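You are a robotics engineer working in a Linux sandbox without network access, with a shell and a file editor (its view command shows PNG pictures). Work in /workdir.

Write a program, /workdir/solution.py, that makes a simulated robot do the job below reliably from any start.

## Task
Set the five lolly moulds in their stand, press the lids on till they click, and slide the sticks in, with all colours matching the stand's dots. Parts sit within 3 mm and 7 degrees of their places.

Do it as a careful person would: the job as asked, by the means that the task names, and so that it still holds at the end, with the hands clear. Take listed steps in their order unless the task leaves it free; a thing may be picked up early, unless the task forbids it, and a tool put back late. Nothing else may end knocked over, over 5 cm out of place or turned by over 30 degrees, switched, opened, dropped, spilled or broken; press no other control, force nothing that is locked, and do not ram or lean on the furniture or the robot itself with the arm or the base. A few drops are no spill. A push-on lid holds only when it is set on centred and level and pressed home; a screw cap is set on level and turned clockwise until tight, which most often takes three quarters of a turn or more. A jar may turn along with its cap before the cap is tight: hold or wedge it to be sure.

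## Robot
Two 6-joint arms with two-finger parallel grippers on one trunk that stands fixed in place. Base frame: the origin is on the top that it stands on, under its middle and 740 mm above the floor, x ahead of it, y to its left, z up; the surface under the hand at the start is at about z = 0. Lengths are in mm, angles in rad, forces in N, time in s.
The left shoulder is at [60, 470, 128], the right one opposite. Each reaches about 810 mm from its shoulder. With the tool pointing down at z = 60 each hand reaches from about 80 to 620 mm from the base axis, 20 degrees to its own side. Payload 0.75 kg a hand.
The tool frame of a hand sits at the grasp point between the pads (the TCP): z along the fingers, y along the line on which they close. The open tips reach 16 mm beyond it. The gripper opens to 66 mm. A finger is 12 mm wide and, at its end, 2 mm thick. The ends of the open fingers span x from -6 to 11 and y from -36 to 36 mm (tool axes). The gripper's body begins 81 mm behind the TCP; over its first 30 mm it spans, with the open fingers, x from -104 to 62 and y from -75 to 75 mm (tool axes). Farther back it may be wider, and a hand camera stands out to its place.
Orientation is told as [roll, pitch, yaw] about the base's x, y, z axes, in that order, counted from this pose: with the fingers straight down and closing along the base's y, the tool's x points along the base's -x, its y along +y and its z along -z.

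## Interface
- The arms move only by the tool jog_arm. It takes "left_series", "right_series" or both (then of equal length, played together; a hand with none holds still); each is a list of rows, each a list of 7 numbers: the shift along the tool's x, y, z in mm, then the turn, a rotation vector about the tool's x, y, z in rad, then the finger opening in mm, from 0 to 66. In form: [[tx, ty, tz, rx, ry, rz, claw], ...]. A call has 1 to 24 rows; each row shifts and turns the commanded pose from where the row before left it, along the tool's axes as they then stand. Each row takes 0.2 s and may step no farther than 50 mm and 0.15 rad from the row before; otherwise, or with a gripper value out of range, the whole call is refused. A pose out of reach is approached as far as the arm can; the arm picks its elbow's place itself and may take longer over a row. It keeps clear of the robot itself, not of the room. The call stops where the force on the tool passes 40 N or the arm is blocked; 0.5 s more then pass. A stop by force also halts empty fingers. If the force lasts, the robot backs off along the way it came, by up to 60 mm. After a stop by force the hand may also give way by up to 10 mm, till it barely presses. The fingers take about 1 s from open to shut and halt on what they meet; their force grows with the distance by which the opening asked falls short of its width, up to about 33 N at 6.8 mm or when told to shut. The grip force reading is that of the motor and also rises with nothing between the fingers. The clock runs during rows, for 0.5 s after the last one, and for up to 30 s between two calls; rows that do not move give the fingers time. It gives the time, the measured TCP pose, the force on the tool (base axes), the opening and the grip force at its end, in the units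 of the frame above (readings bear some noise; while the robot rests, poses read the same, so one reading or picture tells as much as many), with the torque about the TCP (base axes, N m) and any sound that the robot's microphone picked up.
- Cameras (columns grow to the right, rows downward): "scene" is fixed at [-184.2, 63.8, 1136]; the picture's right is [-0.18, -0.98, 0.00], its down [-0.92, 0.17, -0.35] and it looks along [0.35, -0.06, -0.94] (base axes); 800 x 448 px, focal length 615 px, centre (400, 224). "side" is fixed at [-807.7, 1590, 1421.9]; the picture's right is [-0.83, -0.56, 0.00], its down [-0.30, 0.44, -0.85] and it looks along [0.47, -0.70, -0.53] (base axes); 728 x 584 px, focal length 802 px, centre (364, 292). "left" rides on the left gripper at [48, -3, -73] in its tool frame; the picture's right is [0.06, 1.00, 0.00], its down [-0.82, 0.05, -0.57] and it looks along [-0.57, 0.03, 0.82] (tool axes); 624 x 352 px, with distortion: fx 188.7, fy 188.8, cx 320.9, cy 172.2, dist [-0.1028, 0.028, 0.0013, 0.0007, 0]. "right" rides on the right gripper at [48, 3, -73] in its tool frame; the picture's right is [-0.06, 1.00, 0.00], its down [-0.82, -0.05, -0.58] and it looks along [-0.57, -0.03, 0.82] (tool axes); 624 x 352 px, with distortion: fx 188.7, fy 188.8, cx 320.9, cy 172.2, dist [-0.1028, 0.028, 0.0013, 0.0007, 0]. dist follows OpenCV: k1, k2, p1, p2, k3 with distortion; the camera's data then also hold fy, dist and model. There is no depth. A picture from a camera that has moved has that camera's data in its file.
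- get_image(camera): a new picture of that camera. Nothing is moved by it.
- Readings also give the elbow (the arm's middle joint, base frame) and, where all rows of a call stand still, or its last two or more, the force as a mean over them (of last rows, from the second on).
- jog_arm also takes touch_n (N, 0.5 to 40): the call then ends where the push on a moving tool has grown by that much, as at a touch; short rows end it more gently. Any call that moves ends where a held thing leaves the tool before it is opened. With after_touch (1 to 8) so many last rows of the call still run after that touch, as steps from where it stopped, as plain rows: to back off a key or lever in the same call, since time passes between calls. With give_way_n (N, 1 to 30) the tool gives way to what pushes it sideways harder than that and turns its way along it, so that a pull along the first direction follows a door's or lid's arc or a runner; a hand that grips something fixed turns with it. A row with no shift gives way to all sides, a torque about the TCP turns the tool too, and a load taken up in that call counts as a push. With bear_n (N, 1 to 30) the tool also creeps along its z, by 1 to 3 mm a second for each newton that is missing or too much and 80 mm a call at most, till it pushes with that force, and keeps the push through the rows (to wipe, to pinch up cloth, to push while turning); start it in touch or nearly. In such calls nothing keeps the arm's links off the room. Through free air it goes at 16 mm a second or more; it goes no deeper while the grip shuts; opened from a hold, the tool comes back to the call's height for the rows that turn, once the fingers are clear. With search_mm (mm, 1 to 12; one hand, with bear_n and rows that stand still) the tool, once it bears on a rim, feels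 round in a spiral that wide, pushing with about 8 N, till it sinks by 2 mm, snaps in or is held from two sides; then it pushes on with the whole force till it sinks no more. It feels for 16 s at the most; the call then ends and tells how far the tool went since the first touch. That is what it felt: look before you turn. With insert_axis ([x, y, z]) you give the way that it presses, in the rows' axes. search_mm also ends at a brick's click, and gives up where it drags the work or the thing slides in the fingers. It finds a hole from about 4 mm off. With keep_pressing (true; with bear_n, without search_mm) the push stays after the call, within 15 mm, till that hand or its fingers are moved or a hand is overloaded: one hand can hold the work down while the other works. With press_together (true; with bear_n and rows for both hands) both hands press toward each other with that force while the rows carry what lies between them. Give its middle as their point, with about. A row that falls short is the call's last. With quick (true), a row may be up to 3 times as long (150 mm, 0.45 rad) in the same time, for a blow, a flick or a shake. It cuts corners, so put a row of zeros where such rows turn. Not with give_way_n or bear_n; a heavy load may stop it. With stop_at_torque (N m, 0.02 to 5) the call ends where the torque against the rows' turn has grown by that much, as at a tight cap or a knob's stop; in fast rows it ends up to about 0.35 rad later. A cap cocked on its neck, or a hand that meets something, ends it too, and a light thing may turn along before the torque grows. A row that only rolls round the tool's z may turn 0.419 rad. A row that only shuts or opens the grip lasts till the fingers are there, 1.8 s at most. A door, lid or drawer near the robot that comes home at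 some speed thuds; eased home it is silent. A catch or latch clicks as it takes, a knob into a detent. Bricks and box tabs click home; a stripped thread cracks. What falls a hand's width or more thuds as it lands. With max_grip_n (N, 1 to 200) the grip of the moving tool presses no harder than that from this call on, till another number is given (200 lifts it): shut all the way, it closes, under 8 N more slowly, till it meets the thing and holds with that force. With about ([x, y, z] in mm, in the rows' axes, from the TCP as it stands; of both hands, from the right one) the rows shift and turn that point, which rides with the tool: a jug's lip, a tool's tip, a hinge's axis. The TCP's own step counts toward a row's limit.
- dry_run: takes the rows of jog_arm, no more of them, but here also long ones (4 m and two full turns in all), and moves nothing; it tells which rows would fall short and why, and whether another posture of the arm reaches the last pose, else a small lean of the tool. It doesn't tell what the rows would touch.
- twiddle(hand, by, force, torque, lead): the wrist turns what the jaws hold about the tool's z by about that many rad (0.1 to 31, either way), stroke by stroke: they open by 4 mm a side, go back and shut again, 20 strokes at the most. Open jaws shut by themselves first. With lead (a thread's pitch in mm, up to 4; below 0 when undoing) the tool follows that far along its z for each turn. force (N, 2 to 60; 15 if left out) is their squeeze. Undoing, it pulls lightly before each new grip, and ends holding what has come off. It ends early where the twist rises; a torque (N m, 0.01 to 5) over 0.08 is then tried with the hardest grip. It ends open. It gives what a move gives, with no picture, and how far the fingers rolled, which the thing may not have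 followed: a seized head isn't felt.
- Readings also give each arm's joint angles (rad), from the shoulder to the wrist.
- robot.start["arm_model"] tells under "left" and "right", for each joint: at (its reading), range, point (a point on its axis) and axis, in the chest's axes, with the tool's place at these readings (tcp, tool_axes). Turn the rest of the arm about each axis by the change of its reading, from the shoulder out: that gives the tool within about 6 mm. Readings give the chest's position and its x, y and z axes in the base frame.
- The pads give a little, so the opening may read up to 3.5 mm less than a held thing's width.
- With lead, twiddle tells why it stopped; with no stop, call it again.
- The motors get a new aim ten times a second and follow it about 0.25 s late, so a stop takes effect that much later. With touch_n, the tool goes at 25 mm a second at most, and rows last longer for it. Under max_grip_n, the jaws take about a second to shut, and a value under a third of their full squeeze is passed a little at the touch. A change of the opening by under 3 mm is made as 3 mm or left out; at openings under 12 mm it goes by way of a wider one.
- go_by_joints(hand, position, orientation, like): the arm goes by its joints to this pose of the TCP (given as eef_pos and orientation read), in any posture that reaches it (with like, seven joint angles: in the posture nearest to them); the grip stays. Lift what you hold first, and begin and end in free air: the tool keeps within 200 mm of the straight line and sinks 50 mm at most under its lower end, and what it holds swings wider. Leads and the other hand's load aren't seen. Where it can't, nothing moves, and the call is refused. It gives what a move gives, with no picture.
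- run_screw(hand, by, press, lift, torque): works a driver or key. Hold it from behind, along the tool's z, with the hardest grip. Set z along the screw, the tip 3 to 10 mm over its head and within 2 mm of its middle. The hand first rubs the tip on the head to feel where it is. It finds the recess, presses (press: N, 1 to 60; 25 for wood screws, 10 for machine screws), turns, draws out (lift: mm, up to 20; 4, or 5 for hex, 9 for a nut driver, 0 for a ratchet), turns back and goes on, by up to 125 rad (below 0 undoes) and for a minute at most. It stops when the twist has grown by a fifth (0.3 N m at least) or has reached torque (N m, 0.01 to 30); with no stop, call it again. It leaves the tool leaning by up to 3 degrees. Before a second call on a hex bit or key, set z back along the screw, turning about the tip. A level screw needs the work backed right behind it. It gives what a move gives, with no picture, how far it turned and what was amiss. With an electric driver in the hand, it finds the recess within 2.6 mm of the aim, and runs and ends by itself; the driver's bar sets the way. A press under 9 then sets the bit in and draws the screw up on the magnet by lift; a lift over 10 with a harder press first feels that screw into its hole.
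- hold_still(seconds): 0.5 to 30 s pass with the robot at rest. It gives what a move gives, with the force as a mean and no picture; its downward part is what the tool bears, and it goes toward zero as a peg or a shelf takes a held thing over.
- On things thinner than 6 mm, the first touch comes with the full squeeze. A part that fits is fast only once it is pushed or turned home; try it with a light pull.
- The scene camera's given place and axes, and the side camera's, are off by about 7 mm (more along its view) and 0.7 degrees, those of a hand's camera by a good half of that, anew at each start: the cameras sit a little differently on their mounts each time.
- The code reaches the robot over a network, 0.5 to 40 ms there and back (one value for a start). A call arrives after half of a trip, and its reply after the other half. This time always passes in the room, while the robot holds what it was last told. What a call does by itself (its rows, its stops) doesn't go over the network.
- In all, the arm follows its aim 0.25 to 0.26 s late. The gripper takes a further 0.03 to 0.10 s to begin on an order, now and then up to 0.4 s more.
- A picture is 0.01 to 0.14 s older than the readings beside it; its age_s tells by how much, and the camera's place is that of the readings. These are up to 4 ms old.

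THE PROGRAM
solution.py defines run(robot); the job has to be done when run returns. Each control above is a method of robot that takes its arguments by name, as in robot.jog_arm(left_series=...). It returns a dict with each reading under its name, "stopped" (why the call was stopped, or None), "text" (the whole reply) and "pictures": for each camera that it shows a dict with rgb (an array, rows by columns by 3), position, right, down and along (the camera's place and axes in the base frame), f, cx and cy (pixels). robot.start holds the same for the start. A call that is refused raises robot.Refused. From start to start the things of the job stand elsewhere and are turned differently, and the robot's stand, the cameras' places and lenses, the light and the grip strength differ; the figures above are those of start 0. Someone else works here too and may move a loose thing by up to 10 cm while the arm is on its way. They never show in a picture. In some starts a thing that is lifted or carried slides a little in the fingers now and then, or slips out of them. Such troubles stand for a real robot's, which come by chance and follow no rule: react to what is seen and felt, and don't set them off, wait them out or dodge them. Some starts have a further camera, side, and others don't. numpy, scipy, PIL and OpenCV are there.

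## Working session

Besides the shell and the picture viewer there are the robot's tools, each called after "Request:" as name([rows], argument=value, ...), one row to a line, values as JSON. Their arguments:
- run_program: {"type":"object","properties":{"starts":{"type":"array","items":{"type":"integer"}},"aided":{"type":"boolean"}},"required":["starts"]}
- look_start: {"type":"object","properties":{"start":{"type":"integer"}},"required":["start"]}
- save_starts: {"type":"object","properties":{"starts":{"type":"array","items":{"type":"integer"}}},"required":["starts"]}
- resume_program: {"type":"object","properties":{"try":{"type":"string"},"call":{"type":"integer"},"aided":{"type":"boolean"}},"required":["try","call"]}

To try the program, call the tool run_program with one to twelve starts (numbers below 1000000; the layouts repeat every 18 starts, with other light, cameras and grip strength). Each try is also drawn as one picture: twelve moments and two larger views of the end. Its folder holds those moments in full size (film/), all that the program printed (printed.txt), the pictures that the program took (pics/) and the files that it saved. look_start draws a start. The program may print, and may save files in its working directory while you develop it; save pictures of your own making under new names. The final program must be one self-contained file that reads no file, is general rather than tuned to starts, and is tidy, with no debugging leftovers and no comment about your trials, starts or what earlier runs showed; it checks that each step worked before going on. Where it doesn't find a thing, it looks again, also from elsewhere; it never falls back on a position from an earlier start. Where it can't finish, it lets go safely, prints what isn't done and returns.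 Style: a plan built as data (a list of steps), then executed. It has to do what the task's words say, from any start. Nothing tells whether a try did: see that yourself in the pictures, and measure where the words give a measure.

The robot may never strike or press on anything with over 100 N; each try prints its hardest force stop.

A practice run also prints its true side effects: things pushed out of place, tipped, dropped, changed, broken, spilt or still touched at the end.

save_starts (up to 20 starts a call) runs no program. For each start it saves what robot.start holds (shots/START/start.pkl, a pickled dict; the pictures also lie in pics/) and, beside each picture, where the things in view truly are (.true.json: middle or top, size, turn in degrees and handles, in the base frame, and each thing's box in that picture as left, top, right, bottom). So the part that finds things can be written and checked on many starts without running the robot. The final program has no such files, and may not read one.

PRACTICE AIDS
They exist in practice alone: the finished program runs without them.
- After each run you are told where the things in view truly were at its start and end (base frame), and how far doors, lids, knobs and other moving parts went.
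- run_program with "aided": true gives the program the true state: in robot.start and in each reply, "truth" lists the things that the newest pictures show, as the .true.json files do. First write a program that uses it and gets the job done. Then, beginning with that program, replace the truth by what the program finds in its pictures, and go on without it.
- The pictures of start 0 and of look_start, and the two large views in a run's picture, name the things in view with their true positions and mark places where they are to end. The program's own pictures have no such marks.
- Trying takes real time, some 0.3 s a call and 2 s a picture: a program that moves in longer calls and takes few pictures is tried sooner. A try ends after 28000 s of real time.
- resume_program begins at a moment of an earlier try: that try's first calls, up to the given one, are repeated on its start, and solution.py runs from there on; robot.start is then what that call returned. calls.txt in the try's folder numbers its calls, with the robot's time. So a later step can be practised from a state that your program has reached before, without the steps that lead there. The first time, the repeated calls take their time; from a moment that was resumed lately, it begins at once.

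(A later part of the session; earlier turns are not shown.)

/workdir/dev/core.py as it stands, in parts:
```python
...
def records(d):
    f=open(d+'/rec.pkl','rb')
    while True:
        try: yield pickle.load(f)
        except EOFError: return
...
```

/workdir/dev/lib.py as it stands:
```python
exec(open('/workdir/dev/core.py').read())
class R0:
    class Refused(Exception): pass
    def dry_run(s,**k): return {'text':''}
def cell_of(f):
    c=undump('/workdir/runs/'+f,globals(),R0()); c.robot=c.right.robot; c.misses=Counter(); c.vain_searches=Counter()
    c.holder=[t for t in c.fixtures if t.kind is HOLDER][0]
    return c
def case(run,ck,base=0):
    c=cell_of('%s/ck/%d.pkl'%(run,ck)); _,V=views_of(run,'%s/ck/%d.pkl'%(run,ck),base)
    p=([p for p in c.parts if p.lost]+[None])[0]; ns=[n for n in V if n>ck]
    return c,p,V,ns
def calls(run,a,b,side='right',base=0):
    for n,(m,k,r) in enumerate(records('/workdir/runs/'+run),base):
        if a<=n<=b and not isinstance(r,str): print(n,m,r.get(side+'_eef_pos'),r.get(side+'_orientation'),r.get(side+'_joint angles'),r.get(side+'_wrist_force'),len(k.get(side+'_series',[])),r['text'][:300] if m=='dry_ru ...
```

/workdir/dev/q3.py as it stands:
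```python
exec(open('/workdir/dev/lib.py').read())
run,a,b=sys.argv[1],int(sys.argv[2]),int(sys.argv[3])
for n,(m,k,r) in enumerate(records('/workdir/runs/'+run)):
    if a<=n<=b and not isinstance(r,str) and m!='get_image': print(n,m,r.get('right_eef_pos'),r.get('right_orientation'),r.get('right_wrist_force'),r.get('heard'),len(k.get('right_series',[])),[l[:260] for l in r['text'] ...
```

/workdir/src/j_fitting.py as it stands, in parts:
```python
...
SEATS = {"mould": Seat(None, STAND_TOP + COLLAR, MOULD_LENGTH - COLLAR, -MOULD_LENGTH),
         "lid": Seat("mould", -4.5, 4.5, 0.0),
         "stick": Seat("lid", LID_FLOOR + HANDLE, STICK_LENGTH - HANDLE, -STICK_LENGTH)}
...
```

Request:
run_program(starts=[68,69,70,71,72,73,74,75,76,77])

```text
start 68: the program ran to its end; ended at 696 s after 583 calls; force stops 0; side effects: none; picture: runs/033_start68/film.png
truly, at the start (base frame, mm): lolly mould middle [243.0, 44.0, 12.0], turned 87.0 degrees; lolly stick middle [489.0, -431.0, 58.0], turned -88.0 degrees; lolly mould middle [342.0, 47.0, 12.0], turned 92.0 degrees; lolly stick middle [486.0, -329.0, 58.0], turned -88.0 degrees; lolly mould middle [423.0, 48.0, 12.0], turned 78.0 degrees; lolly stick middle [490.0, -465.0, 58.0], turned -88.0 degrees; lolly mould middle [291.0, 158.0, 12.0], turned 113.0 degrees; lolly stick middle [488.0, -397.0, 58.0], turned -88.0 degrees; lolly mould middle [407.0, 171.0, 12.0], turned 116.0 degrees; lolly stick middle [487.0, -363.0, 58.0], turned -88.0 degrees; mould lid middle [143.0, -200.0, 9.0], turned 163.0 degrees; mould lid middle [237.0, -377.0, 9.0], turned 121.0 degrees; mould lid middle [324.0, -531.0, 9.0], turned 133.0 degrees; mould lid middle [171.0, -58.0, 9.0], turned 38.0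 degrees; mould lid middle [465.0, -192.0, 9.0], turned -135.0 degrees; short divider middle [399.0, 375.0, 35.0], turned -90.0 degrees
truly, at the end (base frame, mm): lolly mould middle [355.0, -166.0, 57.0], turned 90.0 degrees; lolly stick middle [356.0, -66.0, 98.0], turned 90.0 degrees; lolly mould middle [356.0, -65.0, 57.0], turned 90.0 degrees; lolly stick middle [355.0, -116.0, 98.0], turned -90.0 degrees; lolly mould middle [355.0, -115.0, 57.0], turned 90.0 degrees; lolly stick middle [355.0, -166.0, 98.0], turned -90.0 degrees; lolly mould middle [356.0, -215.0, 57.0], turned 90.0 degrees; lolly stick middle [356.0, -215.0, 98.0], turned -90.0 degrees; lolly mould middle [356.0, -264.0, 57.0], turned 90.0 degrees; lolly stick middle [356.0, -264.0, 98.0], turned -90.0 degrees; mould lid middle [356.0, -65.0, 103.0], turned 90.0 degrees; mould lid middle [355.0, -115.0, 103.0], turned 90.0 degrees; mould lid middle [355.0, -166.0, 103.0], turned 90.0 degrees; mould lid middle [356.0, -215.0, 103.0], turned 90.0 degrees; mould lid middle [356.0, -264.0, 103.0], turned -90.0 degrees; bottle cap middle [250.0, 378.0, 8.0], turned -90.0 degrees
ALL DONE

start 69: the program ran to its end; ended at 772 s after 631 calls; force stops 0; side effects: none; picture: runs/033_start69/film.png
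truly, at the start (base frame, mm): lolly mould middle [207.0, -154.0, 12.0], turned 84.0 degrees; lolly stick middle [427.0, -549.0, 58.0], turned -71.0 degrees; lolly mould middle [306.0, -47.0, 12.0], turned 91.0 degrees; lolly stick middle [394.0, -452.0, 58.0], turned -71.0 degrees; lolly mould middle [432.0, -124.0, 12.0], turned 85.0 degrees; lolly stick middle [439.0, -581.0, 58.0], turned -71.0 degrees; lolly mould middle [229.0, 73.0, 12.0], turned 112.0 degrees; lolly stick middle [416.0, -517.0, 58.0], turned -71.0 degrees; lolly mould middle [382.0, 42.0, 12.0], turned 111.0 degrees; lolly stick middle [405.0, -485.0, 58.0], turned -71.0 degrees; mould lid middle [195.0, -296.0, 9.0], turned -119.0 degrees; mould lid middle [399.0, -323.0, 9.0], turned -155.0 degrees; mould lid middle [18.0, -339.0, 9.0], turned -165.0 degrees; mould lid middle [273.0, -552.0, 9.0], turned 178.0 degrees; mould lid middle [1.0, -589.0, 9.0], turned -96.0 degrees; ice block middle [420.0, 510.0, 44.0], turned -90.0 degrees
truly, at the end (base frame, mm): lolly mould middle [306.0, -164.0, 57.0], turned 90.0 degrees; lolly stick middle [306.0, -164.0, 98.0], turned -90.0 degrees; lolly mould middle [306.0, -264.0, 57.0], turned 90.0 degrees; lolly stick middle [306.0, -214.0, 98.0], turned -89.0 degrees; lolly mould middle [306.0, -214.0, 57.0], turned 90.0 degrees; lolly stick middle [306.0, -264.0, 98.0], turned -90.0 degrees; lolly mould middle [306.0, -364.0, 57.0], turned 90.0 degrees; lolly stick middle [306.0, -315.0, 98.0], turned -90.0 degrees; lolly mould middle [306.0, -315.0, 57.0], turned 90.0 degrees; lolly stick middle [306.0, -365.0, 98.0], turned -90.0 degrees; mould lid middle [306.0, -164.0, 103.0], turned -90.0 degrees; mould lid middle [306.0, -214.0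, 103.0], turned -90.0 degrees; mould lid middle [306.0, -264.0, 103.0], turned 90.0 degrees; mould lid middle [306.0, -315.0, 103.0], turned 90.0 degrees; mould lid middle [306.0, -364.0, 103.0], turned 90.0 degrees; short divider middle [349.0, 275.0, 35.0], turned -90.0 degrees
ALL DONE

start 70: the program ran to its end; ended at 720 s after 599 calls; force stops 0; side effects: none; picture: runs/033_start70/film.png
truly, at the start (base frame, mm): lolly mould middle [155.0, -70.0, 12.0], turned 121.0 degrees; lolly stick middle [410.0, -519.0, 58.0], turned -74.0 degrees; lolly mould middle [251.0, -78.0, 12.0], turned 79.0 degrees; lolly stick middle [381.0, -421.0, 58.0], turned -74.0 degrees; lolly mould middle [436.0, -15.0, 12.0], turned 82.0 degrees; lolly stick middle [419.0, -552.0, 58.0], turned -74.0 degrees; lolly mould middle [291.0, 143.0, 12.0], turned 87.0 degrees; lolly stick middle [400.0, -487.0, 58.0], turned -74.0 degrees; lolly mould middle [390.0, 109.0, 12.0], turned 84.0 degrees; lolly stick middle [391.0, -454.0, 58.0], turned -74.0 degrees; mould lid middle [172.0, -324.0, 9.0], turned -144.0 degrees; mould lid middle [284.0, -429.0, 9.0], turned -17.0 degrees; mould lid middle [448.0, -189.0, 9.0], turned 1.0 degrees; mould lid middle [239.0, -260.0, 9.0], turned 2.0 degrees; mould lid middle [238.0, -338.0, 9.0], turned -6.0 degrees; bottle crate middle [330.0, 560.0, 33.0], turned -90.0 degrees
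truly, at the end (base frame, mm): lolly mould middle [355.0, -315.0, 57.0], turned 90.0 degrees; lolly stick middle [410.0, -519.0, 58.0], turned -74.0 degrees; lolly mould middle [356.0, -165.0, 57.0], turned 91.0 degrees; lolly stick middle [381.0, -421.0, 58.0], turned -74.0 degrees; lolly mould middle [356.0, -115.0, 57.0], turned 90.0 degrees; lolly stick middle [419.0, -552.0, 58.0], turned -74.0 degrees; lolly mould middle [355.0, -265.0, 57.0], turned 90.0 degrees; lolly stick middle [400.0, -487.0, 58.0], turned -74.0 degrees; lolly mould middle [355.0, -214.0, 57.0], turned 90.0 degrees; lolly stick middle [391.0, -454.0, 58.0], turned -74.0 degrees; mould lid middle [259.0, -1.0, 9.0], turned -90.0 degrees; mould lid middle [284.0, -429.0, 9.0], turned -17.0 degrees; mould lid middle [448.0, -189.0, 9.0], turned 1.0 degrees; mould lid middle [239.0, -260.0, 9.0], turned 2.0 degrees; mould lid middle [238.0, -338.0, 9.0], turned -6.0 degrees; lolly stand middle [355.0, -215.0, 42.0], turned -90.0 degrees
set lid 1 on its mould: the red lid does not go into its seat
set lid 1 on its mould: the red lid does not go into its seat
set lid 1 on its mould: the red lid does not go into its seat
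set lid 1 on its mould: the red lid does not go into its seat
set lid 1 on its mould: the red lid does not go into its seat
set lid 1 on its mould: the red lid does not go into its seat
set lid 1 on its mould: the red lid does not go into its seat
set lid 1 on its mould: the red lid does not go into its seat
NOT DONE set lid 1 on its mould

start 71: the program ran to its end; ended at 728 s after 603 calls; force stops 0; side effects: none; picture: runs/033_start71/film.png
truly, at the start (base frame, mm): lolly mould middle [237.0, -24.0, 12.0], turned 90.0 degrees; lolly stick middle [409.0, -519.0, 58.0], turned -93.0 degrees; lolly mould middle [321.0, -10.0, 12.0], turned 90.0 degrees; lolly stick middle [414.0, -418.0, 58.0], turned -93.0 degrees; lolly mould middle [419.0, -15.0, 12.0], turned 103.0 degrees; lolly stick middle [407.0, -553.0, 58.0], turned -93.0 degrees; lolly mould middle [270.0, 142.0, 12.0], turned 108.0 degrees; lolly stick middle [411.0, -486.0, 58.0], turned -93.0 degrees; lolly mould middle [503.0, 114.0, 12.0], turned 53.0 degrees; lolly stick middle [412.0, -452.0, 58.0], turned -93.0 degrees; mould lid middle [225.0, -321.0, 9.0], turned -100.0 degrees; mould lid middle [463.0, -260.0, 9.0], turned -73.0 degrees; mould lid middle [243.0, -492.0, 9.0], turned -79.0 degrees; mould lid middle [208.0, -171.0, 9.0], turned -134.0 degrees; mould lid middle [512.0, -508.0, 9.0], turned -92.0 degrees; ice block middle [470.0, 560.0, 44.0], turned -90.0 degrees
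truly, at the end (base frame, mm): lolly mould middle [355.0, -265.0, 57.0], turned 90.0 degrees; lolly stick middle [356.0, -114.0, 98.0], turned -90.0 degrees; lolly mould middle [356.0, -166.0, 57.0], turned 90.0 degrees; lolly stick middle [356.0, -166.0, 98.0], turned -90.0 degrees; lolly mould middle [356.0, -114.0, 57.0], turned 90.0 degrees; lolly stick middle [356.0, -214.0, 98.0], turned -90.0 degrees; lolly mould middle [355.0, -316.0, 57.0], turned 90.0 degrees; lolly stick middle [355.0, -266.0, 98.0], turned -89.0 degrees; lolly mould middle [356.0, -214.0, 57.0], turned 90.0 degrees; lolly stick middle [355.0, -315.0, 98.0], turned -92.0 degrees; mould lid middle [356.0, -114.0, 103.0], turned 90.0 degrees; mould lid middle [356.0, -166.0, 103.0], turned 90.0 degrees; mould lid middle [356.0, -214.0, 103.0], turned -90.0 degrees; mould lid middle [355.0, -265.0, 103.0], turned -90.0 degrees; mould lid middle [355.0, -316.0, 103.0], turned -91.0 degrees; bottle cap middle [250.0, 328.0, 8.0], turned -90.0 degrees
ALL DONE

start 72: the program ran to its end; ended at 729 s after 606 calls; force stops 0; side effects: none; picture: runs/033_start72/film.png
truly, at the start (base frame, mm): lolly mould middle [106.0, -95.0, 12.0], turned 76.0 degrees; lolly stick middle [373.0, -506.0, 58.0], turned -78.0 degrees; lolly mould middle [195.0, -32.0, 12.0], turned 108.0 degrees; lolly stick middle [351.0, -407.0, 58.0], turned -78.0 degrees; lolly mould middle [321.0, 4.0, 12.0], turned 96.0 degrees; lolly stick middle [380.0, -540.0, 58.0], turned -78.0 degrees; lolly mould middle [156.0, 126.0, 12.0], turned 69.0 degrees; lolly stick middle [366.0, -473.0, 58.0], turned -78.0 degrees; lolly mould middle [421.0, 129.0, 12.0], turned 109.0 degrees; lolly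 stick middle [359.0, -440.0, 58.0], turned -78.0 degrees; mould lid middle [201.0, -474.0, 9.0], turned -90.0 degrees; mould lid middle [197.0, -352.0, 9.0], turned 31.0 degrees; mould lid middle [404.0, -147.0, 9.0], turned -155.0 degrees; mould lid middle [159.0, -200.0, 9.0], turned 34.0 degrees; mould lid middle [79.0, -284.0, 9.0], turned 68.0 degrees; ice block middle [420.0, 560.0, 44.0], turned -90.0 degrees
truly, at the end (base frame, mm): lolly mould middle [306.0, -115.0, 57.0], turned 90.0 degrees; lolly stick middle [306.0, -115.0, 98.0], turned -90.0 degrees; lolly mould middle [306.0, -264.0, 57.0], turned 90.0 degrees; lolly stick middle [306.0, -164.0, 98.0], turned -91.0 degrees; lolly mould middle [306.0, -164.0, 57.0], turned 90.0 degrees; lolly stick middle [306.0, -214.0, 98.0], turned -90.0 degrees; lolly mould middle [306.0, -214.0, 57.0], turned 90.0 degrees; lolly stick middle [306.0, -264.0, 98.0], turned -90.0 degrees; lolly mould middle [305.0, -315.0, 57.0], turned 89.0 degrees; lolly stick middle [304.0, -315.0, 98.0], turned -90.0 degrees; mould lid middle [306.0, -115.0, 103.0], turned -90.0 degrees; mould lid middle [306.0, -164.0, 103.0], turned -90.0 degrees; mould lid middle [306.0, -214.0, 103.0], turned 90.0 degrees; mould lid middle [306.0, -264.0, 103.0], turned 90.0 degrees; mould lid middle [305.0, -315.0, 103.0], turned 90.0 degrees; stick holder middle [360.0, -469.0, 32.0], turned -77.0 degrees
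ALL DONE

start 73: the program ran to its end; ended at 730 s after 603 calls; force stops 0; side effects: none; picture: runs/033_start73/film.png
truly, at the start (base frame, mm): lolly mould middle [113.0, -11.0, 12.0], turned 102.0 degrees; lolly stick middle [442.0, -525.0, 58.0], turned -92.0 degrees; lolly mould middle [301.0, -6.0, 12.0], turned 97.0 degrees; lolly stick middle [445.0, -423.0, 58.0], turned -92.0 degrees; lolly mould middle [416.0, 24.0, 12.0], turned 110.0 degrees; lolly stick middle [441.0, -559.0, 58.0], turned -92.0 degrees; lolly mould middle [242.0, 122.0, 12.0], turned 54.0 degrees; lolly stick middle [443.0, -491.0, 58.0], turned -92.0 degrees; lolly mould middle [356.0, 138.0, 12.0], turned 116.0 degrees; lolly stick middle [444.0, -457.0, 58.0], turned -92.0 degrees; mould lid middle [184.0, -184.0, 9.0], turned -67.0 degrees; mould lid middle [411.0, -301.0, 9.0], turned 139.0 degrees; mould lid middle [428.0, -150.0, 9.0], turned -109.0 degrees; mould lid middle [363.0, -496.0, 9.0], turned 137.0 degrees; mould lid middle [262.0, -496.0, 9.0], turned 142.0 degrees; lolly stand middle [305.0, -215.0, 42.0], turned -90.0 degrees
truly, at the end (base frame, mm): lolly mould middle [306.0, -114.0, 57.0], turned 90.0 degrees; lolly stick middle [306.0, -114.0, 98.0], turned -90.0 degrees; lolly mould middle [306.0, -164.0, 57.0], turned 90.0 degrees; lolly stick middle [306.0, -164.0, 98.0], turned -91.0 degrees; lolly mould middle [306.0, -214.0, 57.0], turned 90.0 degrees; lolly stick middle [306.0, -214.0, 98.0], turned -90.0 degrees; lolly mould middle [306.0, -264.0, 57.0], turned 90.0 degrees; lolly stick middle [306.0, -264.0, 98.0], turned -90.0 degrees; lolly mould middle [305.0, -315.0, 57.0], turned 90.0 degrees; lolly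 stick middle [304.0, -316.0, 98.0], turned -90.0 degrees; mould lid middle [306.0, -114.0, 103.0], turned 90.0 degrees; mould lid middle [306.0, -164.0, 103.0], turned 90.0 degrees; mould lid middle [306.0, -214.0, 103.0], turned -90.0 degrees; mould lid middle [306.0, -264.0, 103.0], turned -90.0 degrees; mould lid middle [305.0, -315.0, 103.0], turned 90.0 degrees; short divider middle [349.0, 325.0, 35.0], turned -90.0 degrees
ALL DONE

start 74: the program ran to its end; ended at 700 s after 594 calls; force stops 0; side effects: none; picture: runs/033_start74/film.png
truly, at the start (base frame, mm): lolly mould middle [158.0, 31.0, 12.0], turned 115.0 degrees; lolly stick middle [411.0, -345.0, 58.0], turned -86.0 degrees; lolly mould middle [264.0, 55.0, 12.0], turned 94.0 degrees; lolly stick middle [405.0, -243.0, 58.0], turned -86.0 degrees; lolly mould middle [415.0, 57.0, 12.0], turned 75.0 degrees; lolly stick middle [414.0, -379.0, 58.0], turned -86.0 degrees; lolly mould middle [168.0, 172.0, 12.0], turned 90.0 degrees; lolly stick middle [409.0, -311.0, 58.0], turned -86.0 degrees; lolly mould middle [338.0, 187.0, 12.0], turned 81.0 degrees; lolly stick middle [407.0, -277.0, 58.0], turned -86.0 degrees; mould lid middle [338.0, -482.0, 9.0], turned 143.0 degrees; mould lid middle [180.0, -264.0, 9.0], turned 52.0 degrees; mould lid middle [116.0, -177.0, 9.0], turned 143.0 degrees; mould lid middle [179.0, -71.0, 9.0], turned -141.0 degrees; mould lid middle [244.0, -382.0, 9.0], turned -151.0 degrees; stick holder middle [409.0, -311.0, 32.0], turned -86.0 degrees
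truly, at the end (base frame, mm): lolly mould middle [306.0, -265.0, 57.0], turned 90.0 degrees; lolly stick middle [305.0, -65.0, 98.0], turned -91.0 degrees; lolly mould middle [305.0, -115.0, 57.0], turned 89.0 degrees; lolly stick middle [306.0, -115.0, 98.0], turned -91.0 degrees; lolly mould middle [304.0, -65.0, 57.0], turned 90.0 degrees; lolly stick middle [306.0, -165.0, 98.0], turned -90.0 degrees; lolly mould middle [306.0, -215.0, 57.0], turned 90.0 degrees; lolly stick middle [306.0, -214.0, 98.0], turned -90.0 degrees; lolly mould middle [306.0, -165.0, 57.0], turned 90.0 degrees; lolly stick middle [306.0, -266.0, 98.0], turned -90.0 degrees; mould lid middle [304.0, -65.0, 103.0], turned -90.0 degrees; mould lid middle [305.0, -115.0, 103.0], turned 89.0 degrees; mould lid middle [306.0, -165.0, 103.0], turned 90.0 degrees; mould lid middle [306.0, -215.0, 103.0], turned 91.0 degrees; mould lid middle [306.0, -265.0, 103.0], turned -90.0 degrees; short divider middle [349.0, 375.0, 35.0], turned -90.0 degrees
ALL DONE

start 75: the program ran to its end; ended at 766 s after 635 calls; force stops 0; side effects: none; picture: runs/033_start75/film.png
truly, at the start (base frame, mm): lolly mould middle [173.0, -82.0, 12.0], turned 125.0 degrees; lolly stick middle [390.0, -456.0, 58.0], turned -92.0 degrees; lolly mould middle [295.0, 46.0, 12.0], turned 110.0 degrees; lolly stick middle [393.0, -354.0, 58.0], turned -92.0 degrees; lolly mould middle [418.0, -30.0, 12.0], turned 77.0 degrees; lolly stick middle [389.0, -490.0, 58.0], turned -92.0 degrees; lolly mould middle [199.0, 115.0, 12.0], turned 74.0 degrees; lolly stick middle [391.0, -422.0, 58.0], turned -92.0 degrees; lolly mould middle [412.0, 113.0, 12.0], turned 121.0 degrees; lolly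 stick middle [392.0, -388.0, 58.0], turned -92.0 degrees; mould lid middle [555.0, -455.0, 9.0], turned 39.0 degrees; mould lid middle [406.0, -276.0, 9.0], turned 82.0 degrees; mould lid middle [274.0, -435.0, 9.0], turned 93.0 degrees; mould lid middle [237.0, -502.0, 9.0], turned 15.0 degrees; mould lid middle [72.0, -220.0, 9.0], turned 26.0 degrees; short divider middle [385.0, 375.0, 35.0], turned -90.0 degrees
truly, at the end (base frame, mm): lolly mould middle [306.0, -166.0, 57.0], turned 90.0 degrees; lolly stick middle [305.0, -65.0, 98.0], turned -91.0 degrees; lolly mould middle [305.0, -116.0, 57.0], turned 90.0 degrees; lolly stick middle [304.0, -116.0, 98.0], turned -89.0 degrees; lolly mould middle [305.0, -65.0, 57.0], turned 90.0 degrees; lolly stick middle [306.0, -166.0, 98.0], turned -90.0 degrees; lolly mould middle [306.0, -215.0, 57.0], turned 90.0 degrees; lolly stick middle [306.0, -215.0, 98.0], turned -89.0 degrees; lolly mould middle [306.0, -264.0, 57.0], turned 90.0 degrees; lolly stick middle [306.0, -264.0, 98.0], turned -89.0 degrees; mould lid middle [305.0, -65.0, 103.0], turned -90.0 degrees; mould lid middle [305.0, -116.0, 103.0], turned -90.0 degrees; mould lid middle [306.0, -166.0, 103.0], turned -90.0 degrees; mould lid middle [306.0, -215.0, 103.0], turned 91.0 degrees; mould lid middle [306.0, -264.0, 103.0], turned 91.0 degrees; short divider middle [349.0, 375.0, 35.0], turned -90.0 degrees
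ALL DONE

start 76: the program ran to its end; ended at 746 s after 640 calls; force stops 0; side effects: none; picture: runs/033_start76/film.png
truly, at the start (base frame, mm): lolly mould middle [183.0, -15.0, 12.0], turned 80.0 degrees; lolly stick middle [455.0, -494.0, 58.0], turned -75.0 degrees; lolly mould middle [282.0, -12.0, 12.0], turned 95.0 degrees; lolly stick middle [428.0, -396.0, 58.0], turned -75.0 degrees; lolly mould middle [479.0, -124.0, 12.0], turned 104.0 degrees; lolly stick middle [463.0, -527.0, 58.0], turned -75.0 degrees; lolly mould middle [274.0, 151.0, 12.0], turned 66.0 degrees; lolly stick middle [446.0, -461.0, 58.0], turned -75.0 degrees; lolly mould middle [491.0, 136.0, 12.0], turned 102.0 degrees; lolly stick middle [437.0, -429.0, 58.0], turned -75.0 degrees; mould lid middle [471.0, -329.0, 9.0], turned 160.0 degrees; mould lid middle [204.0, -502.0, 9.0], turned -166.0 degrees; mould lid middle [210.0, -373.0, 9.0], turned 124.0 degrees; mould lid middle [298.0, -459.0, 9.0], turned -124.0 degrees; mould lid middle [235.0, -259.0, 9.0], turned 127.0 degrees; ice block middle [470.0, 560.0, 44.0], turned -90.0 degrees
truly, at the end (base frame, mm): lolly mould middle [355.0, -264.0, 57.0], turned 90.0 degrees; lolly stick middle [354.0, -116.0, 98.0], turned -89.0 degrees; lolly mould middle [356.0, -165.0, 57.0], turned 90.0 degrees; lolly stick middle [356.0, -164.0, 98.0], turned -90.0 degrees; lolly mould middle [355.0, -115.0, 57.0], turned 90.0 degrees; lolly stick middle [356.0, -215.0, 98.0], turned -91.0 degrees; lolly mould middle [356.0, -215.0, 57.0], turned 90.0 degrees; lolly stick middle [355.0, -264.0, 98.0], turned -91.0 degrees; lolly mould middle [356.0, -315.0, 57.0], turned 90.0 degrees; lolly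 stick middle [356.0, -314.0, 98.0], turned -90.0 degrees; mould lid middle [355.0, -115.0, 103.0], turned 90.0 degrees; mould lid middle [356.0, -165.0, 103.0], turned -90.0 degrees; mould lid middle [356.0, -215.0, 103.0], turned 90.0 degrees; mould lid middle [355.0, -264.0, 103.0], turned -90.0 degrees; mould lid middle [356.0, -315.0, 103.0], turned 90.0 degrees; bottle cap middle [250.0, 328.0, 8.0], turned -90.0 degrees
set lid 4 on its mould: the green lid is not where it was
ALL DONE

start 77: the program ran to its end; ended at 772 s after 630 calls; force stops 0; side effects: none; picture: runs/033_start77/film.png
truly, at the start (base frame, mm): lolly mould middle [160.0, -56.0, 12.0], turned 119.0 degrees; lolly stick middle [419.0, -526.0, 58.0], turned -82.0 degrees; lolly mould middle [305.0, -12.0, 12.0], turned 77.0 degrees; lolly stick middle [405.0, -425.0, 58.0], turned -82.0 degrees; lolly mould middle [392.0, -14.0, 12.0], turned 104.0 degrees; lolly stick middle [424.0, -560.0, 58.0], turned -82.0 degrees; lolly mould middle [173.0, 118.0, 12.0], turned 83.0 degrees; lolly stick middle [414.0, -492.0, 58.0], turned -82.0 degrees; lolly mould middle [292.0, 137.0, 12.0], turned 81.0 degrees; lolly stick middle [410.0, -459.0, 58.0], turned -82.0 degrees; mould lid middle [544.0, -445.0, 9.0], turned 66.0 degrees; mould lid middle [254.0, -426.0, 9.0], turned 166.0 degrees; mould lid middle [225.0, -497.0, 9.0], turned -88.0 degrees; mould lid middle [213.0, -171.0, 9.0], turned -163.0 degrees; mould lid middle [332.0, -561.0, 9.0], turned -33.0 degrees; ice block middle [470.0, 560.0, 44.0], turned -90.0 degrees
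truly, at the end (base frame, mm): lolly mould middle [356.0, -315.0, 57.0], turned 90.0 degrees; lolly stick middle [356.0, -114.0, 98.0], turned -90.0 degrees; lolly mould middle [356.0, -165.0, 57.0], turned 90.0 degrees; lolly stick middle [356.0, -165.0, 98.0], turned -89.0 degrees; lolly mould middle [356.0, -114.0, 57.0], turned 90.0 degrees; lolly stick middle [356.0, -215.0, 98.0], turned -90.0 degrees; lolly mould middle [356.0, -264.0, 57.0], turned 90.0 degrees; lolly stick middle [356.0, -264.0, 98.0], turned -90.0 degrees; lolly mould middle [356.0, -215.0, 57.0], turned 90.0 degrees; lolly stick middle [356.0, -315.0, 98.0], turned -90.0 degrees; mould lid middle [356.0, -114.0, 103.0], turned -90.0 degrees; mould lid middle [356.0, -165.0, 103.0], turned 91.0 degrees; mould lid middle [356.0, -215.0, 103.0], turned -90.0 degrees; mould lid middle [356.0, -264.0, 103.0], turned -90.0 degrees; mould lid middle [356.0, -315.0, 103.0], turned 90.0 degrees; bottle cap middle [250.0, 328.0, 8.0], turned -90.0 degrees
set mould 1 in the stand: stopped in row 5 (left hand): the held thing left the tool
ALL DONE
```

```bash
cd /workdir && grep -n "ckpt" runs/033_start70/log.txt | cut -c1-80 | head -20; awk '$1>=100 && $1<=150' runs/033_start70/log.txt | cut -c1-150; echo ...; awk '$1>=300 && $1<=385' runs/033_start70/log.txt | cut -c1-150
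```

```text
1:101 == ckpt set mould 1 in the stand t=133
17:138 == ckpt set mould 2 in the stand t=203
44:177 == ckpt set mould 3 in the stand t=276
61:219 == ckpt set mould 4 in the stand t=346
78:259 == ckpt set mould 5 in the stand t=408
95:301 == ckpt set lid 1 on its mould t=465
114:350 == ckpt recovered
128:382 == ckpt recovered
142:415 == ckpt recovered
156:442 == ckpt recovered
178:494 == ckpt recovered
192:526 == ckpt recovered
206:557 == ckpt recovered
220:590 == ckpt recovered
101 == ckpt set mould 1 in the stand t=133
105 fit locate None m 0.82 n 256 [-1.6 -1.3 -0.9 | -0.4 -0.0 -0.6] at [440.3  32.4  13.8]
107 fit locate None m 0.83 n 257 [-0.3 0.1 -0.1 | -0.3 -0.2 0.1] at [440.   32.5  13.6]
108 settle left 0 [-0.9 0.1 -1.6 | 0.1 -0.2 0.1]
109 grip left 0 {'max_grip_n': 10.0} -> 39.3 8.7 None
114 fit measure_hold None m 0.79 n 159 [-1.5 -0.2 0.8 | 3.2 -0.4 0.2] at [263.6  49.7 159. ]
118 fit hand_over None m 0.89 n 156 [-0.4 -1.9 1.9 | -0.1 -0.1 2.1] at [263.7  49.5 161.7]
121 settle right 1 [0.4 -0.2 -0.0 | 0.3 0.6 -0.1]
122 grip right 0 {'max_grip_n': 18.0} -> 27.4 17.1 None
123 grip left 59.1 {} -> 59.0 0.1 None
130 fit measure_hold None m 0.88 n 165 [-0.4 1.1 -0.4 | 3.0 0.9 0.4] at [ 400.3 -108.9  204.1]
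130 fit locate_stand None m 0.97 n 541 [-0.0 -0.1 -1.0 | 0.0 0.0 -0.1] at [ 356.2 -210.3   -1. ]
132 settle right 0 [-0.2 -0.1 -1.4 | -0.2 -0.1 -0.2]
136 grip right 35.4 {} -> 35.2 0.0 None
138 fit locate_stand None m 0.90 n 401 [-0.3 -0.4 -0.4 | 0.0 -0.0 0.1] at [ 355.9 -210.6   -1.4]
138 fit locate_seated None m 0.94 n 137 [-0.5 -0.0 0.7 | 0.0 -0.1 -0.1] at [ 354.7 -110.7   98.3]
138 == ckpt set mould 2 in the stand t=203
144 fit locate None m 1.00 n 191 [-2.1 -1.3 2.7 | -0.3 -0.2 -0.5] at [257.9 -32.9  14.3]
146 fit locate None m 0.94 n 196 [-0.4 0.0 0.8 | -0.4 0.1 0.2] at [257.3 -32.8  14.7]
147 settle left 0 [-0.2 -1.2 -1.0 | 0.3 -0.1 -0.2]
148 grip left 0 {'max_grip_n': 10.0} -> 39.0 8.5 None
...
301 fit locate_stand None m 0.95 n 189 [-0.1 -0.2 0.2 | 0.0 0.0 0.2] at [ 356.1 -210.5    0.6]
301 fit locate_seated None m 0.95 n 135 [-0.5 -0.5 -1.2 | -0.0 0.1 -0.1] at [ 356.5 -311.    98.4]
301 == ckpt set lid 1 on its mould t=465
302 grip right 54 {} -> 54.1 0.1 None
306 fit locate red m 0.90 n 178 [-0.8 0.2 3.7 | -0.1 -0.1 -0.4] at [ 173.9 -320.2    0.1]
308 fit locate red m 0.98 n 183 [0.0 0.1 -0.1 | 0.2 0.1 0.4] at [ 173.9 -320.1    0.1]
309 settle right 0 [-0.7 0.5 -1.0 | -0.0 -0.3 0.1]
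310 grip right 0 {'max_grip_n': 18.0} -> 33.7 18.1 None
314 fit measure_hold red m 0.93 n 146 [-0.1 0.9 0.1 | -0.1 0.2 0.0] at [ 400.  -109.9  131.2]
314 fit locate_stand None m 0.99 n 150 [0.2 -0.1 -1.6 | 0.0 -0.0 -0.1] at [ 356.3 -210.7   -1.1]
314 fit locate_seated None m 0.88 n 114 [-0.9 0.1 0.0 | -0.0 -0.0 0.1] at [ 354.7 -110.6   98. ]
320 settle right 4 [0.0 0.1 0.2 | 0.2 -0.2 0.5]
325 fit measure_hold red m 0.92 n 146 [0.1 0.0 -0.1 | -0.1 0.1 0.0] at [ 400.5 -111.5  135.4]
325 fit locate_stand None m 0.99 n 147 [-0.2 -0.0 -0.2 | 0.0 -0.0 -0.0] at [ 356.1 -210.7   -1.3]
325 fit locate_seated None m 0.84 n 113 [-0.7 -0.4 0.1 | -0.0 -0.1 0.1] at [ 354.7 -111.    97.8]
331 settle right 4 [0.8 -1.5 -0.1 | 0.1 0.2 0.1]
336 fit measure_hold red m 0.93 n 146 [-0.0 0.0 0.1 | -0.0 0.0 0.0] at [ 401.2 -112.5  136.7]
336 fit locate_stand None m 1.00 n 142 [0.0 -0.1 0.2 | 0.0 -0.0 0.0] at [ 356.1 -210.7   -1.1]
336 fit locate_seated None m 0.87 n 114 [0.6 -0.2 0.0 | -0.0 -0.1 0.3] at [ 355.9 -110.9   97.9]
342 settle right 4 [-0.8 -0.4 -0.4 | 0.1 -0.1 -0.1]
344 TROUBLE set lid 1 on its mould Trouble('the red lid does not go into its seat') ['set_lid', 'place']
350 == ckpt recovered
353 fit measure_hold red m 0.94 n 144 [-0.2 0.1 -0.2 | 0.2 2.8 0.0] at [ 399.8 -110.2  134.6]
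353 fit locate_stand None m 1.00 n 143 [-0.1 0.2 0.1 | 0.0 -0.0 -0.0] at [ 356.  -210.6   -1. ]
353 fit locate_seated None m 0.88 n 114 [0.4 0.2 0.1 | -0.0 -0.1 0.5] at [ 355.8 -110.4   98.1]
358 settle right 3 [-0.3 0.3 1.2 | 0.1 -0.0 -0.4]
363 fit measure_hold red m 0.91 n 144 [0.0 -0.0 -0.2 | 0.3 0.3 0.0] at [ 400.  -110.4  137.9]
363 fit locate_stand None m 0.92 n 136 [0.0 0.3 0.4 | 0.0 -0.0 -0.0] at [ 356.1 -210.3   -0.6]
363 fit locate_seated None m 0.91 n 103 [0.7 0.7 0.1 | -0.0 -0.0 -0.1] at [ 356.1 -109.6   98.5]
368 settle right 3 [0.1 -0.1 0.6 | -0.2 0.5 -0.0]
373 fit measure_hold red m 0.92 n 145 [-0.2 -0.0 -0.1 | 0.2 2.7 -0.1] at [ 400.4 -109.1  140.7]
373 fit locate_stand None m 0.97 n 136 [-0.3 0.0 -0.4 | 0.0 -0.0 0.0] at [ 355.8 -210.2   -1. ]
373 fit locate_seated None m 0.93 n 99 [0.6 0.7 0.3 | 0.0 -0.1 0.5] at [ 355.6 -109.5   98.3]
375 settle right 0 [0.1 0.0 -1.4 | 0.0 -0.2 -0.0]
377 TROUBLE set lid 1 on its mould Trouble('the red lid does not go into its seat') ['set_lid', 'place']
382 == ckpt recovered
385 fit measure_hold red m 0.92 n 145 [-0.0 0.0 0.0 | 0.1 0.1 0.0] at [ 398.6 -109.5  138. ]
385 fit locate_stand None m 0.92 n 136 [0.2 -0.0 0.3 | 0.0 -0.0 -0.1] at [ 356.  -210.3   -0.7]
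385 fit locate_seated None m 0.94 n 100 [0.6 0.7 0.3 | -0.0 -0.0 0.1] at [ 355.9 -109.6   98.6]
```

```bash
cd /workdir && python3 dev/q3.py 033_start70 311 378 | cut -c1-130; grep -c . runs/033_start70/log.txt; grep -n "SOUND" runs/033_start70/log.txt; python3 - <<'E'
import cv2,glob,numpy as np
fs=[f for n in (314,353,455,497) for f in sorted(glob.glob('/workdir/runs/033_start70/fits/%04d_*'%n))[:3]]
print(fs)
ims=[cv2.imread(f) for f in fs][:6]
cv2.imwrite('/workdir/v/a.png',np.vstack([np.hstack(ims[:3]),np.hstack(ims[3:])]))
E
```

```text
311 jog_arm [177.5, -328.4, 96.8] [-0.015, -0.011, -0.911] [1.1, -1.2, -3.5] None 5 []
312 dry_run None None None None 11 ['every row is in reach']
313 jog_arm [405.5, -116.8, 151.0] [-0.045, 0.017, 0.03] [-8.3, -8.3, -3.4] None 12 []
315 jog_arm [361.9, -118.4, 136.1] [-0.033, 0.012, 0.03] [7.4, 7.8, 2.0] None 3 []
316 jog_arm [360.9, -117.9, 123.7] [-0.031, 0.002, 0.024] [1.9, -0.5, 1.4] None 3 []
317 jog_arm [360.3, -118.7, 122.3] [-0.033, 0.002, 0.03] [2.2, 2.1, 2.9] None 1 []
318 jog_arm [361.5, -117.4, 123.1] [-0.031, 0.0, 0.04] [-6.2, -7.2, -2.6] None 1 []
319 jog_arm [360.9, -117.9, 123.4] [-0.035, 0.003, 0.034] [-4.8, -7.7, -1.5] None 1 []
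320 jog_arm [361.2, -117.9, 121.4] [-0.035, 0.0, 0.023] [1.3, -0.2, 2.7] None 1 []
321 jog_arm [361.1, -117.4, 115.4] [-0.021, -0.004, 0.035] [1.4, 2.5, 13.5] None 4 []
322 jog_arm [359.9, -118.5, 138.5] [-0.03, 0.009, 0.028] [-0.7, -0.3, -3.7] None 3 []
323 dry_run None None None None 3 ['every row is in reach']
324 jog_arm [406.1, -118.5, 155.1] [-0.031, 0.011, 0.028] [-8.3, -8.0, -3.5] None 4 []
326 jog_arm [360.4, -118.7, 138.7] [-0.035, 0.002, 0.031] [7.1, 7.9, 0.4] None 3 []
327 jog_arm [359.6, -117.4, 122.4] [-0.026, 0.0, 0.028] [0.3, 1.2, 2.7] None 3 []
328 jog_arm [360.8, -118.7, 121.6] [-0.042, -0.002, 0.035] [-5.7, -8.0, -2.5] None 1 []
329 jog_arm [360.9, -116.6, 121.5] [-0.031, 0.005, 0.038] [-6.2, -6.9, -1.0] None 1 []
330 jog_arm [361.7, -117.7, 120.2] [-0.035, 0.003, 0.03] [6.9, 7.5, 0.5] None 1 []
331 jog_arm [360.1, -119.3, 121.7] [-0.033, 0.005, 0.031] [4.1, 5.6, -0.3] None 1 []
332 jog_arm [361.8, -117.0, 115.8] [-0.024, -0.002, 0.035] [-0.1, 1.1, 13.3] None 4 []
333 jog_arm [362.4, -118.0, 138.8] [-0.035, 0.0, 0.033] [-0.6, -0.9, -3.7] None 3 []
334 dry_run None None None None 3 ['every row is in reach']
335 jog_arm [406.8, -119.5, 156.4] [-0.03, 0.004, 0.03] [-8.1, -7.8, -2.5] None 4 []
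337 jog_arm [363.0, -117.7, 140.0] [-0.033, 0.003, 0.03] [7.6, 8.0, 0.7] None 3 []
338 jog_arm [361.2, -118.1, 122.8] [-0.037, -0.003, 0.04] [0.3, 0.0, 3.1] None 3 []
339 jog_arm [362.8, -116.1, 121.3] [-0.031, 0.003, 0.042] [-6.6, -6.1, -2.1] None 1 []
340 jog_arm [361.8, -118.4, 120.2] [-0.036, 0.004, 0.035] [6.4, 8.7, 1.6] None 1 []
341 jog_arm [361.4, -118.1, 123.0] [-0.03, 0.002, 0.035] [1.4, 1.8, -2.0] None 1 []
342 jog_arm [362.9, -117.8, 122.2] [-0.035, 0.0, 0.037] [-6.7, -6.7, -3.3] None 1 []
343 jog_arm [364.4, -116.8, 118.4] [-0.016, -0.011, 0.031] [1.6, 2.3, 15.2] None 4 []
344 jog_arm [362.0, -117.0, 138.7] [-0.032, 0.0, 0.035] [1.5, -0.6, -4.0] None 3 []
345 hold_still [362.0, -116.8, 139.7] [-0.031, 0.0, 0.037] [-0.1, -1.2, -4.1] None 0 []
346 jog_arm [362.7, -116.3, 163.9] [-0.033, 0.0, 0.035] [0.5, -1.2, -4.4] None 2 []
347 dry_run None None None None 11 ['every row is in reach']
348 jog_arm [296.8, -404.4, 296.5] [-0.007, 0.015, 0.312] [4.2, 2.7, 3.0] None 12 []
349 go_by_joints [296.7, -404.5, 296.5] [-0.007, 0.015, 0.312] [4.1, 1.9, 4.0] None 0 []
350 go_by_joints [297.3, -405.6, 295.2] [-0.014, 0.015, 0.312] [3.8, 1.2, 4.0] None 0 []
351 dry_run None None None None 11 ['every row is in reach']
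352 jog_arm [405.9, -117.3, 154.1] [-0.035, 0.005, 0.035] [-7.0, -8.1, -2.9] None 12 []
354 jog_arm [360.5, -116.6, 138.0] [-0.035, -0.045, 0.04] [7.2, 7.7, 1.0] None 3 []
355 jog_arm [362.3, -119.1, 124.4] [-0.023, -0.054, 0.035] [-0.1, 0.7, 2.2] None 3 []
356 jog_arm [360.6, -118.3, 120.8] [-0.037, -0.045, 0.039] [-5.5, -6.4, -1.8] None 1 []
357 jog_arm [362.1, -116.1, 120.8] [-0.028, -0.052, 0.037] [-5.6, -6.9, -1.2] None 1 []
358 jog_arm [361.9, -116.7, 120.6] [-0.033, -0.049, 0.047] [-3.3, -5.8, -1.1] None 1 []
359 jog_arm [361.3, -115.6, 118.2] [-0.023, -0.056, 0.038] [1.0, -1.5, 15.1] None 4 []
360 jog_arm [361.2, -116.9, 139.2] [-0.031, -0.045, 0.038] [-0.4, 0.1, -3.6] None 3 []
361 dry_run None None None None 3 ['every row is in reach']
362 jog_arm [405.1, -117.5, 157.1] [-0.028, -0.044, 0.039] [-7.6, -7.2, -4.1] None 4 []
364 jog_arm [362.5, -114.1, 140.2] [-0.03, -0.052, 0.03] [5.7, 7.5, 1.0] None 3 []
365 jog_arm [362.5, -117.0, 123.9] [-0.023, -0.059, 0.028] [6.3, 8.4, 0.5] None 3 []
366 jog_arm [362.0, -117.3, 121.7] [-0.026, -0.054, 0.026] [-0.9, -0.7, 1.0] None 1 []
367 jog_arm [361.0, -116.1, 119.9] [-0.021, -0.047, 0.03] [-2.4, -0.5, 2.2] None 1 []
368 jog_arm [361.5, -116.3, 121.2] [-0.022, -0.047, 0.03] [-4.8, -5.5, -2.1] None 1 []
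369 jog_arm [363.5, -115.7, 118.7] [-0.018, -0.068, 0.028] [2.5, 1.0, 10.7] None 4 []
370 jog_arm [361.1, -116.9, 141.4] [-0.024, -0.058, 0.035] [-0.4, -0.7, -4.1] None 3 []
371 dry_run None None None None 3 ['every row is in reach']
372 jog_arm [405.8, -116.7, 160.3] [-0.025, -0.056, 0.028] [-7.9, -8.1, -3.0] None 4 []
374 jog_arm [360.2, -114.9, 139.7] [-0.024, -0.102, 0.038] [6.9, 6.9, 0.3] None 3 []
375 jog_arm [360.6, -116.3, 123.1] [-0.026, -0.106, 0.04] [1.6, 1.1, 2.3] None 3 []
376 jog_arm [361.0, -116.0, 115.4] [-0.021, -0.105, 0.038] [0.1, 0.8, 13.4] None 4 []
377 jog_arm [361.3, -116.4, 138.9] [-0.021, -0.094, 0.04] [-1.1, 0.8, -4.4] None 3 []
378 hold_still [361.8, -116.3, 140.3] [-0.019, -0.096, 0.038] [-0.1, 1.2, -3.0] None 0 []
223
['/workdir/runs/033_start70/fits/0314_054_measure_hold.jpg', '/workdir/runs/033_start70/fits/0314_055_locate_stand.jpg', '/workdir/runs/033_start70/fits/0314_056_locate_seated.jpg', '/workdir/runs/033_start70/fits/0353_063_measure_hold.jpg', '/workdir/runs/033_start70/fits/0353_064_locate_stand.jpg', '/workdir/runs/033_start70/fits/0353_065_locate_seated.jpg', '/workdir/runs/033_start70/fits/0497_103_measure_hold.jpg', '/workdir/runs/033_start70/fits/0497_104_locate_stand.jpg', '/workdir/runs/033_start70/fits/0497_105_locate_seated.jpg']
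```

View /workdir/v/a.png

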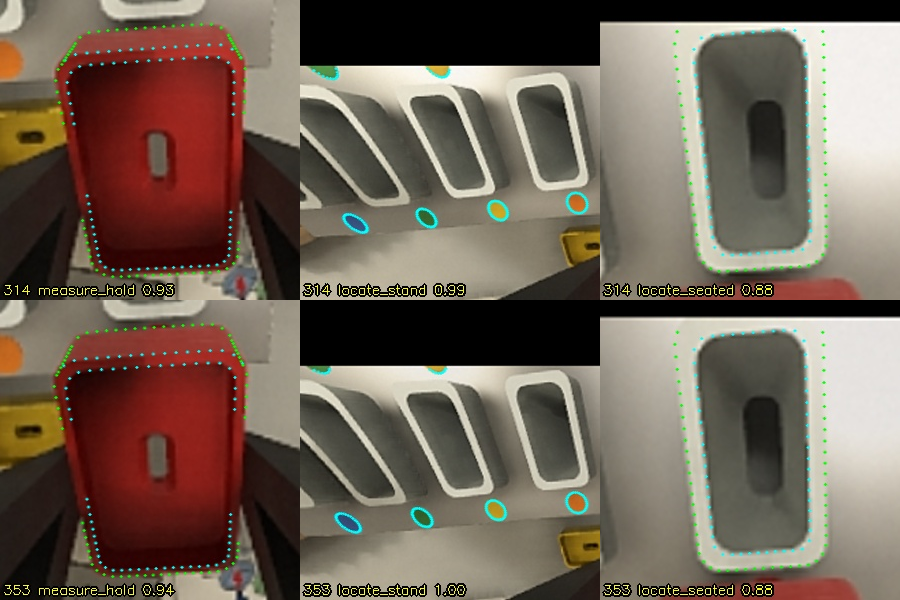

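```bash
cd /workdir && cat > dev/hs.py <<'E'
exec(open('/workdir/dev/lib.py').read())
import re
for run in sorted(sum([glob.glob('/workdir/runs/%s*'%p) for p in sys.argv[1:]],[])):
    if not os.path.exists(run+'/rec.pkl'): continue
    Z={n:(r['right_eef_pos'][2],r['right_wrist_force'][2]) for n,(m,k,r) in enumerate(records(run),1) if m=='jog_arm' and not isinstance(r,str)}
    if len(Z)<50: continue
    off=1 if 1 else 0
    step='';held=0;out={'lid':[],'mould':[],'stick':[]}
    L=open(run+'/log.txt').read().splitlines()
    for i,l in enumerate(L):
        w=l.split()
        if 'ckpt' in l and 'recovered' not in l: step=w[4] if w[3]!='press' else ''; out.get(step,[]).append('|')
        if w[1]=='settle' and step in out and ('locate_stand' in L[i-1] or 'locate_seated' in L[i-1]):
            n=int(w[0]); dz=float(l.split('[')[1].split()[2])
            if n in Z and n+1 in Z:
                d=SEATS[step].depth; h=d+4-dz+Z[n+1][0]-Z[n][0]
                out[step].append('%.1f(%d)'%(h-(d-8),Z[n+1][1]) if step!='lid' else '%.1f(%d)'%(h,Z[n+1][1]))
    print(os.path.basename(run)[-2:],*[' '.join(out[k]) for k in os.environ.get('K','lid').split()])
E
python3 dev/hs.py 026 031 033
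```

```text
47 | 13.6(-1) | 7.7(2) | 6.1(-2) | 7.3(2) | 6.0(1)
49 | 4.7(-3) | 7.7(2) | -8.0(2) | 9.8(-1) | -10.6(2)
50 | 6.0(1) | 5.7(1) | -5.5(2) | 6.7(2) | -11.9(2)
52 | 5.5(-1) 7.4(2) | 6.7(2) | 6.6(1) | 8.9(-2) | 8.0(5) 9.2(0)
53 | 8.9(0) | -12.1(1) | 13.8(-1) | -9.9(2) | 7.2(0)
54 | 10.8(-4) | 10.3(-2) | 14.5(-3) | 12.3(0) | -13.4(2)
55 | 7.2(-1) | 6.1(2) | 8.0(0) | 11.4(-1) | -12.5(2)
60 | 9.2(-1) | 6.3(2) | -10.3(2) | 11.9(0) | -11.5(2)
61 | -1.7(0) | 7.6(1) | 8.2(2) | 6.3(1) | -13.5(2)
62 | 7.4(1) | 7.9(-1) -9.5(3) | 9.4(0) | 5.1(2) | -9.1(1)
63 | 3.1(2) | 10.8(-2) | 7.6(-1) | 5.3(2) | 9.0(0)
64 | 9.0(0) | 2.5(1) | -10.1(2) | 5.2(0) -9.0(3) | 6.6(1)
65 | 5.3(1) | 4.2(-1) | -11.2(2) | -9.6(3) | -11.9(1) -12.5(3)
66 | 7.0(-2) | 7.7(2) | -6.3(3) | -7.8(2) | 8.2(1)
67 | -8.8(2) | 8.8(-1) 10.8(-1) | 5.6(3) | 8.6(0) | 8.2(-2)
68 | 6.0(-2) | 6.3(-1) | -5.5(2) | -9.0(2) | -14.2(2)
69 | -10.7(2) | 6.2(0) | 6.3(1) | 6.6(1) | 5.1(2)
70 | 6.3(2) 10.1(0) 8.1(-3) 7.1(-1) 9.2(-2) -6.7(2) 7.9(1) -6.3(3) 3.7(0) -8.2(2) -6.9(2) -8.2(2) 4.5(0) 7.9(0) 5.9(-1) 8.0(2) 8.7(-1) 4.9(2) -9.0(3) 9.9(-1) 6.3(-1) 6.6(-1) 8.0(1) 2.1(0)
71 | 6.4(1) 8.1(2) | 8.2(-1) | 7.5(1) | 9.4(1) | 8.4(-1)
72 | 10.6(0) | 8.8(-2) | 5.2(3) | 8.5(0) | 8.8(-1)
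73 | 4.5(1) 8.0(1) | 6.9(1) | 8.9(0) | -12.0(2) | 11.4(-1)
74 | 4.4(0) | 7.0(-1) | 7.5(2) | 6.0(1) | 6.3(2)
75 | 9.0(0) | 8.3(-1) | 8.5(-1) | 6.3(0) | 12.4(0) 14.2(-2) 11.0(-2)
76 | 6.3(1) | -4.7(0) | 6.1(2) | -7.5(2) | 13.7(-2) -12.2(2)
77 | 6.5(2) | 6.4(-2) | -7.7(2) | 9.1(-1) | 8.5(-1)
```

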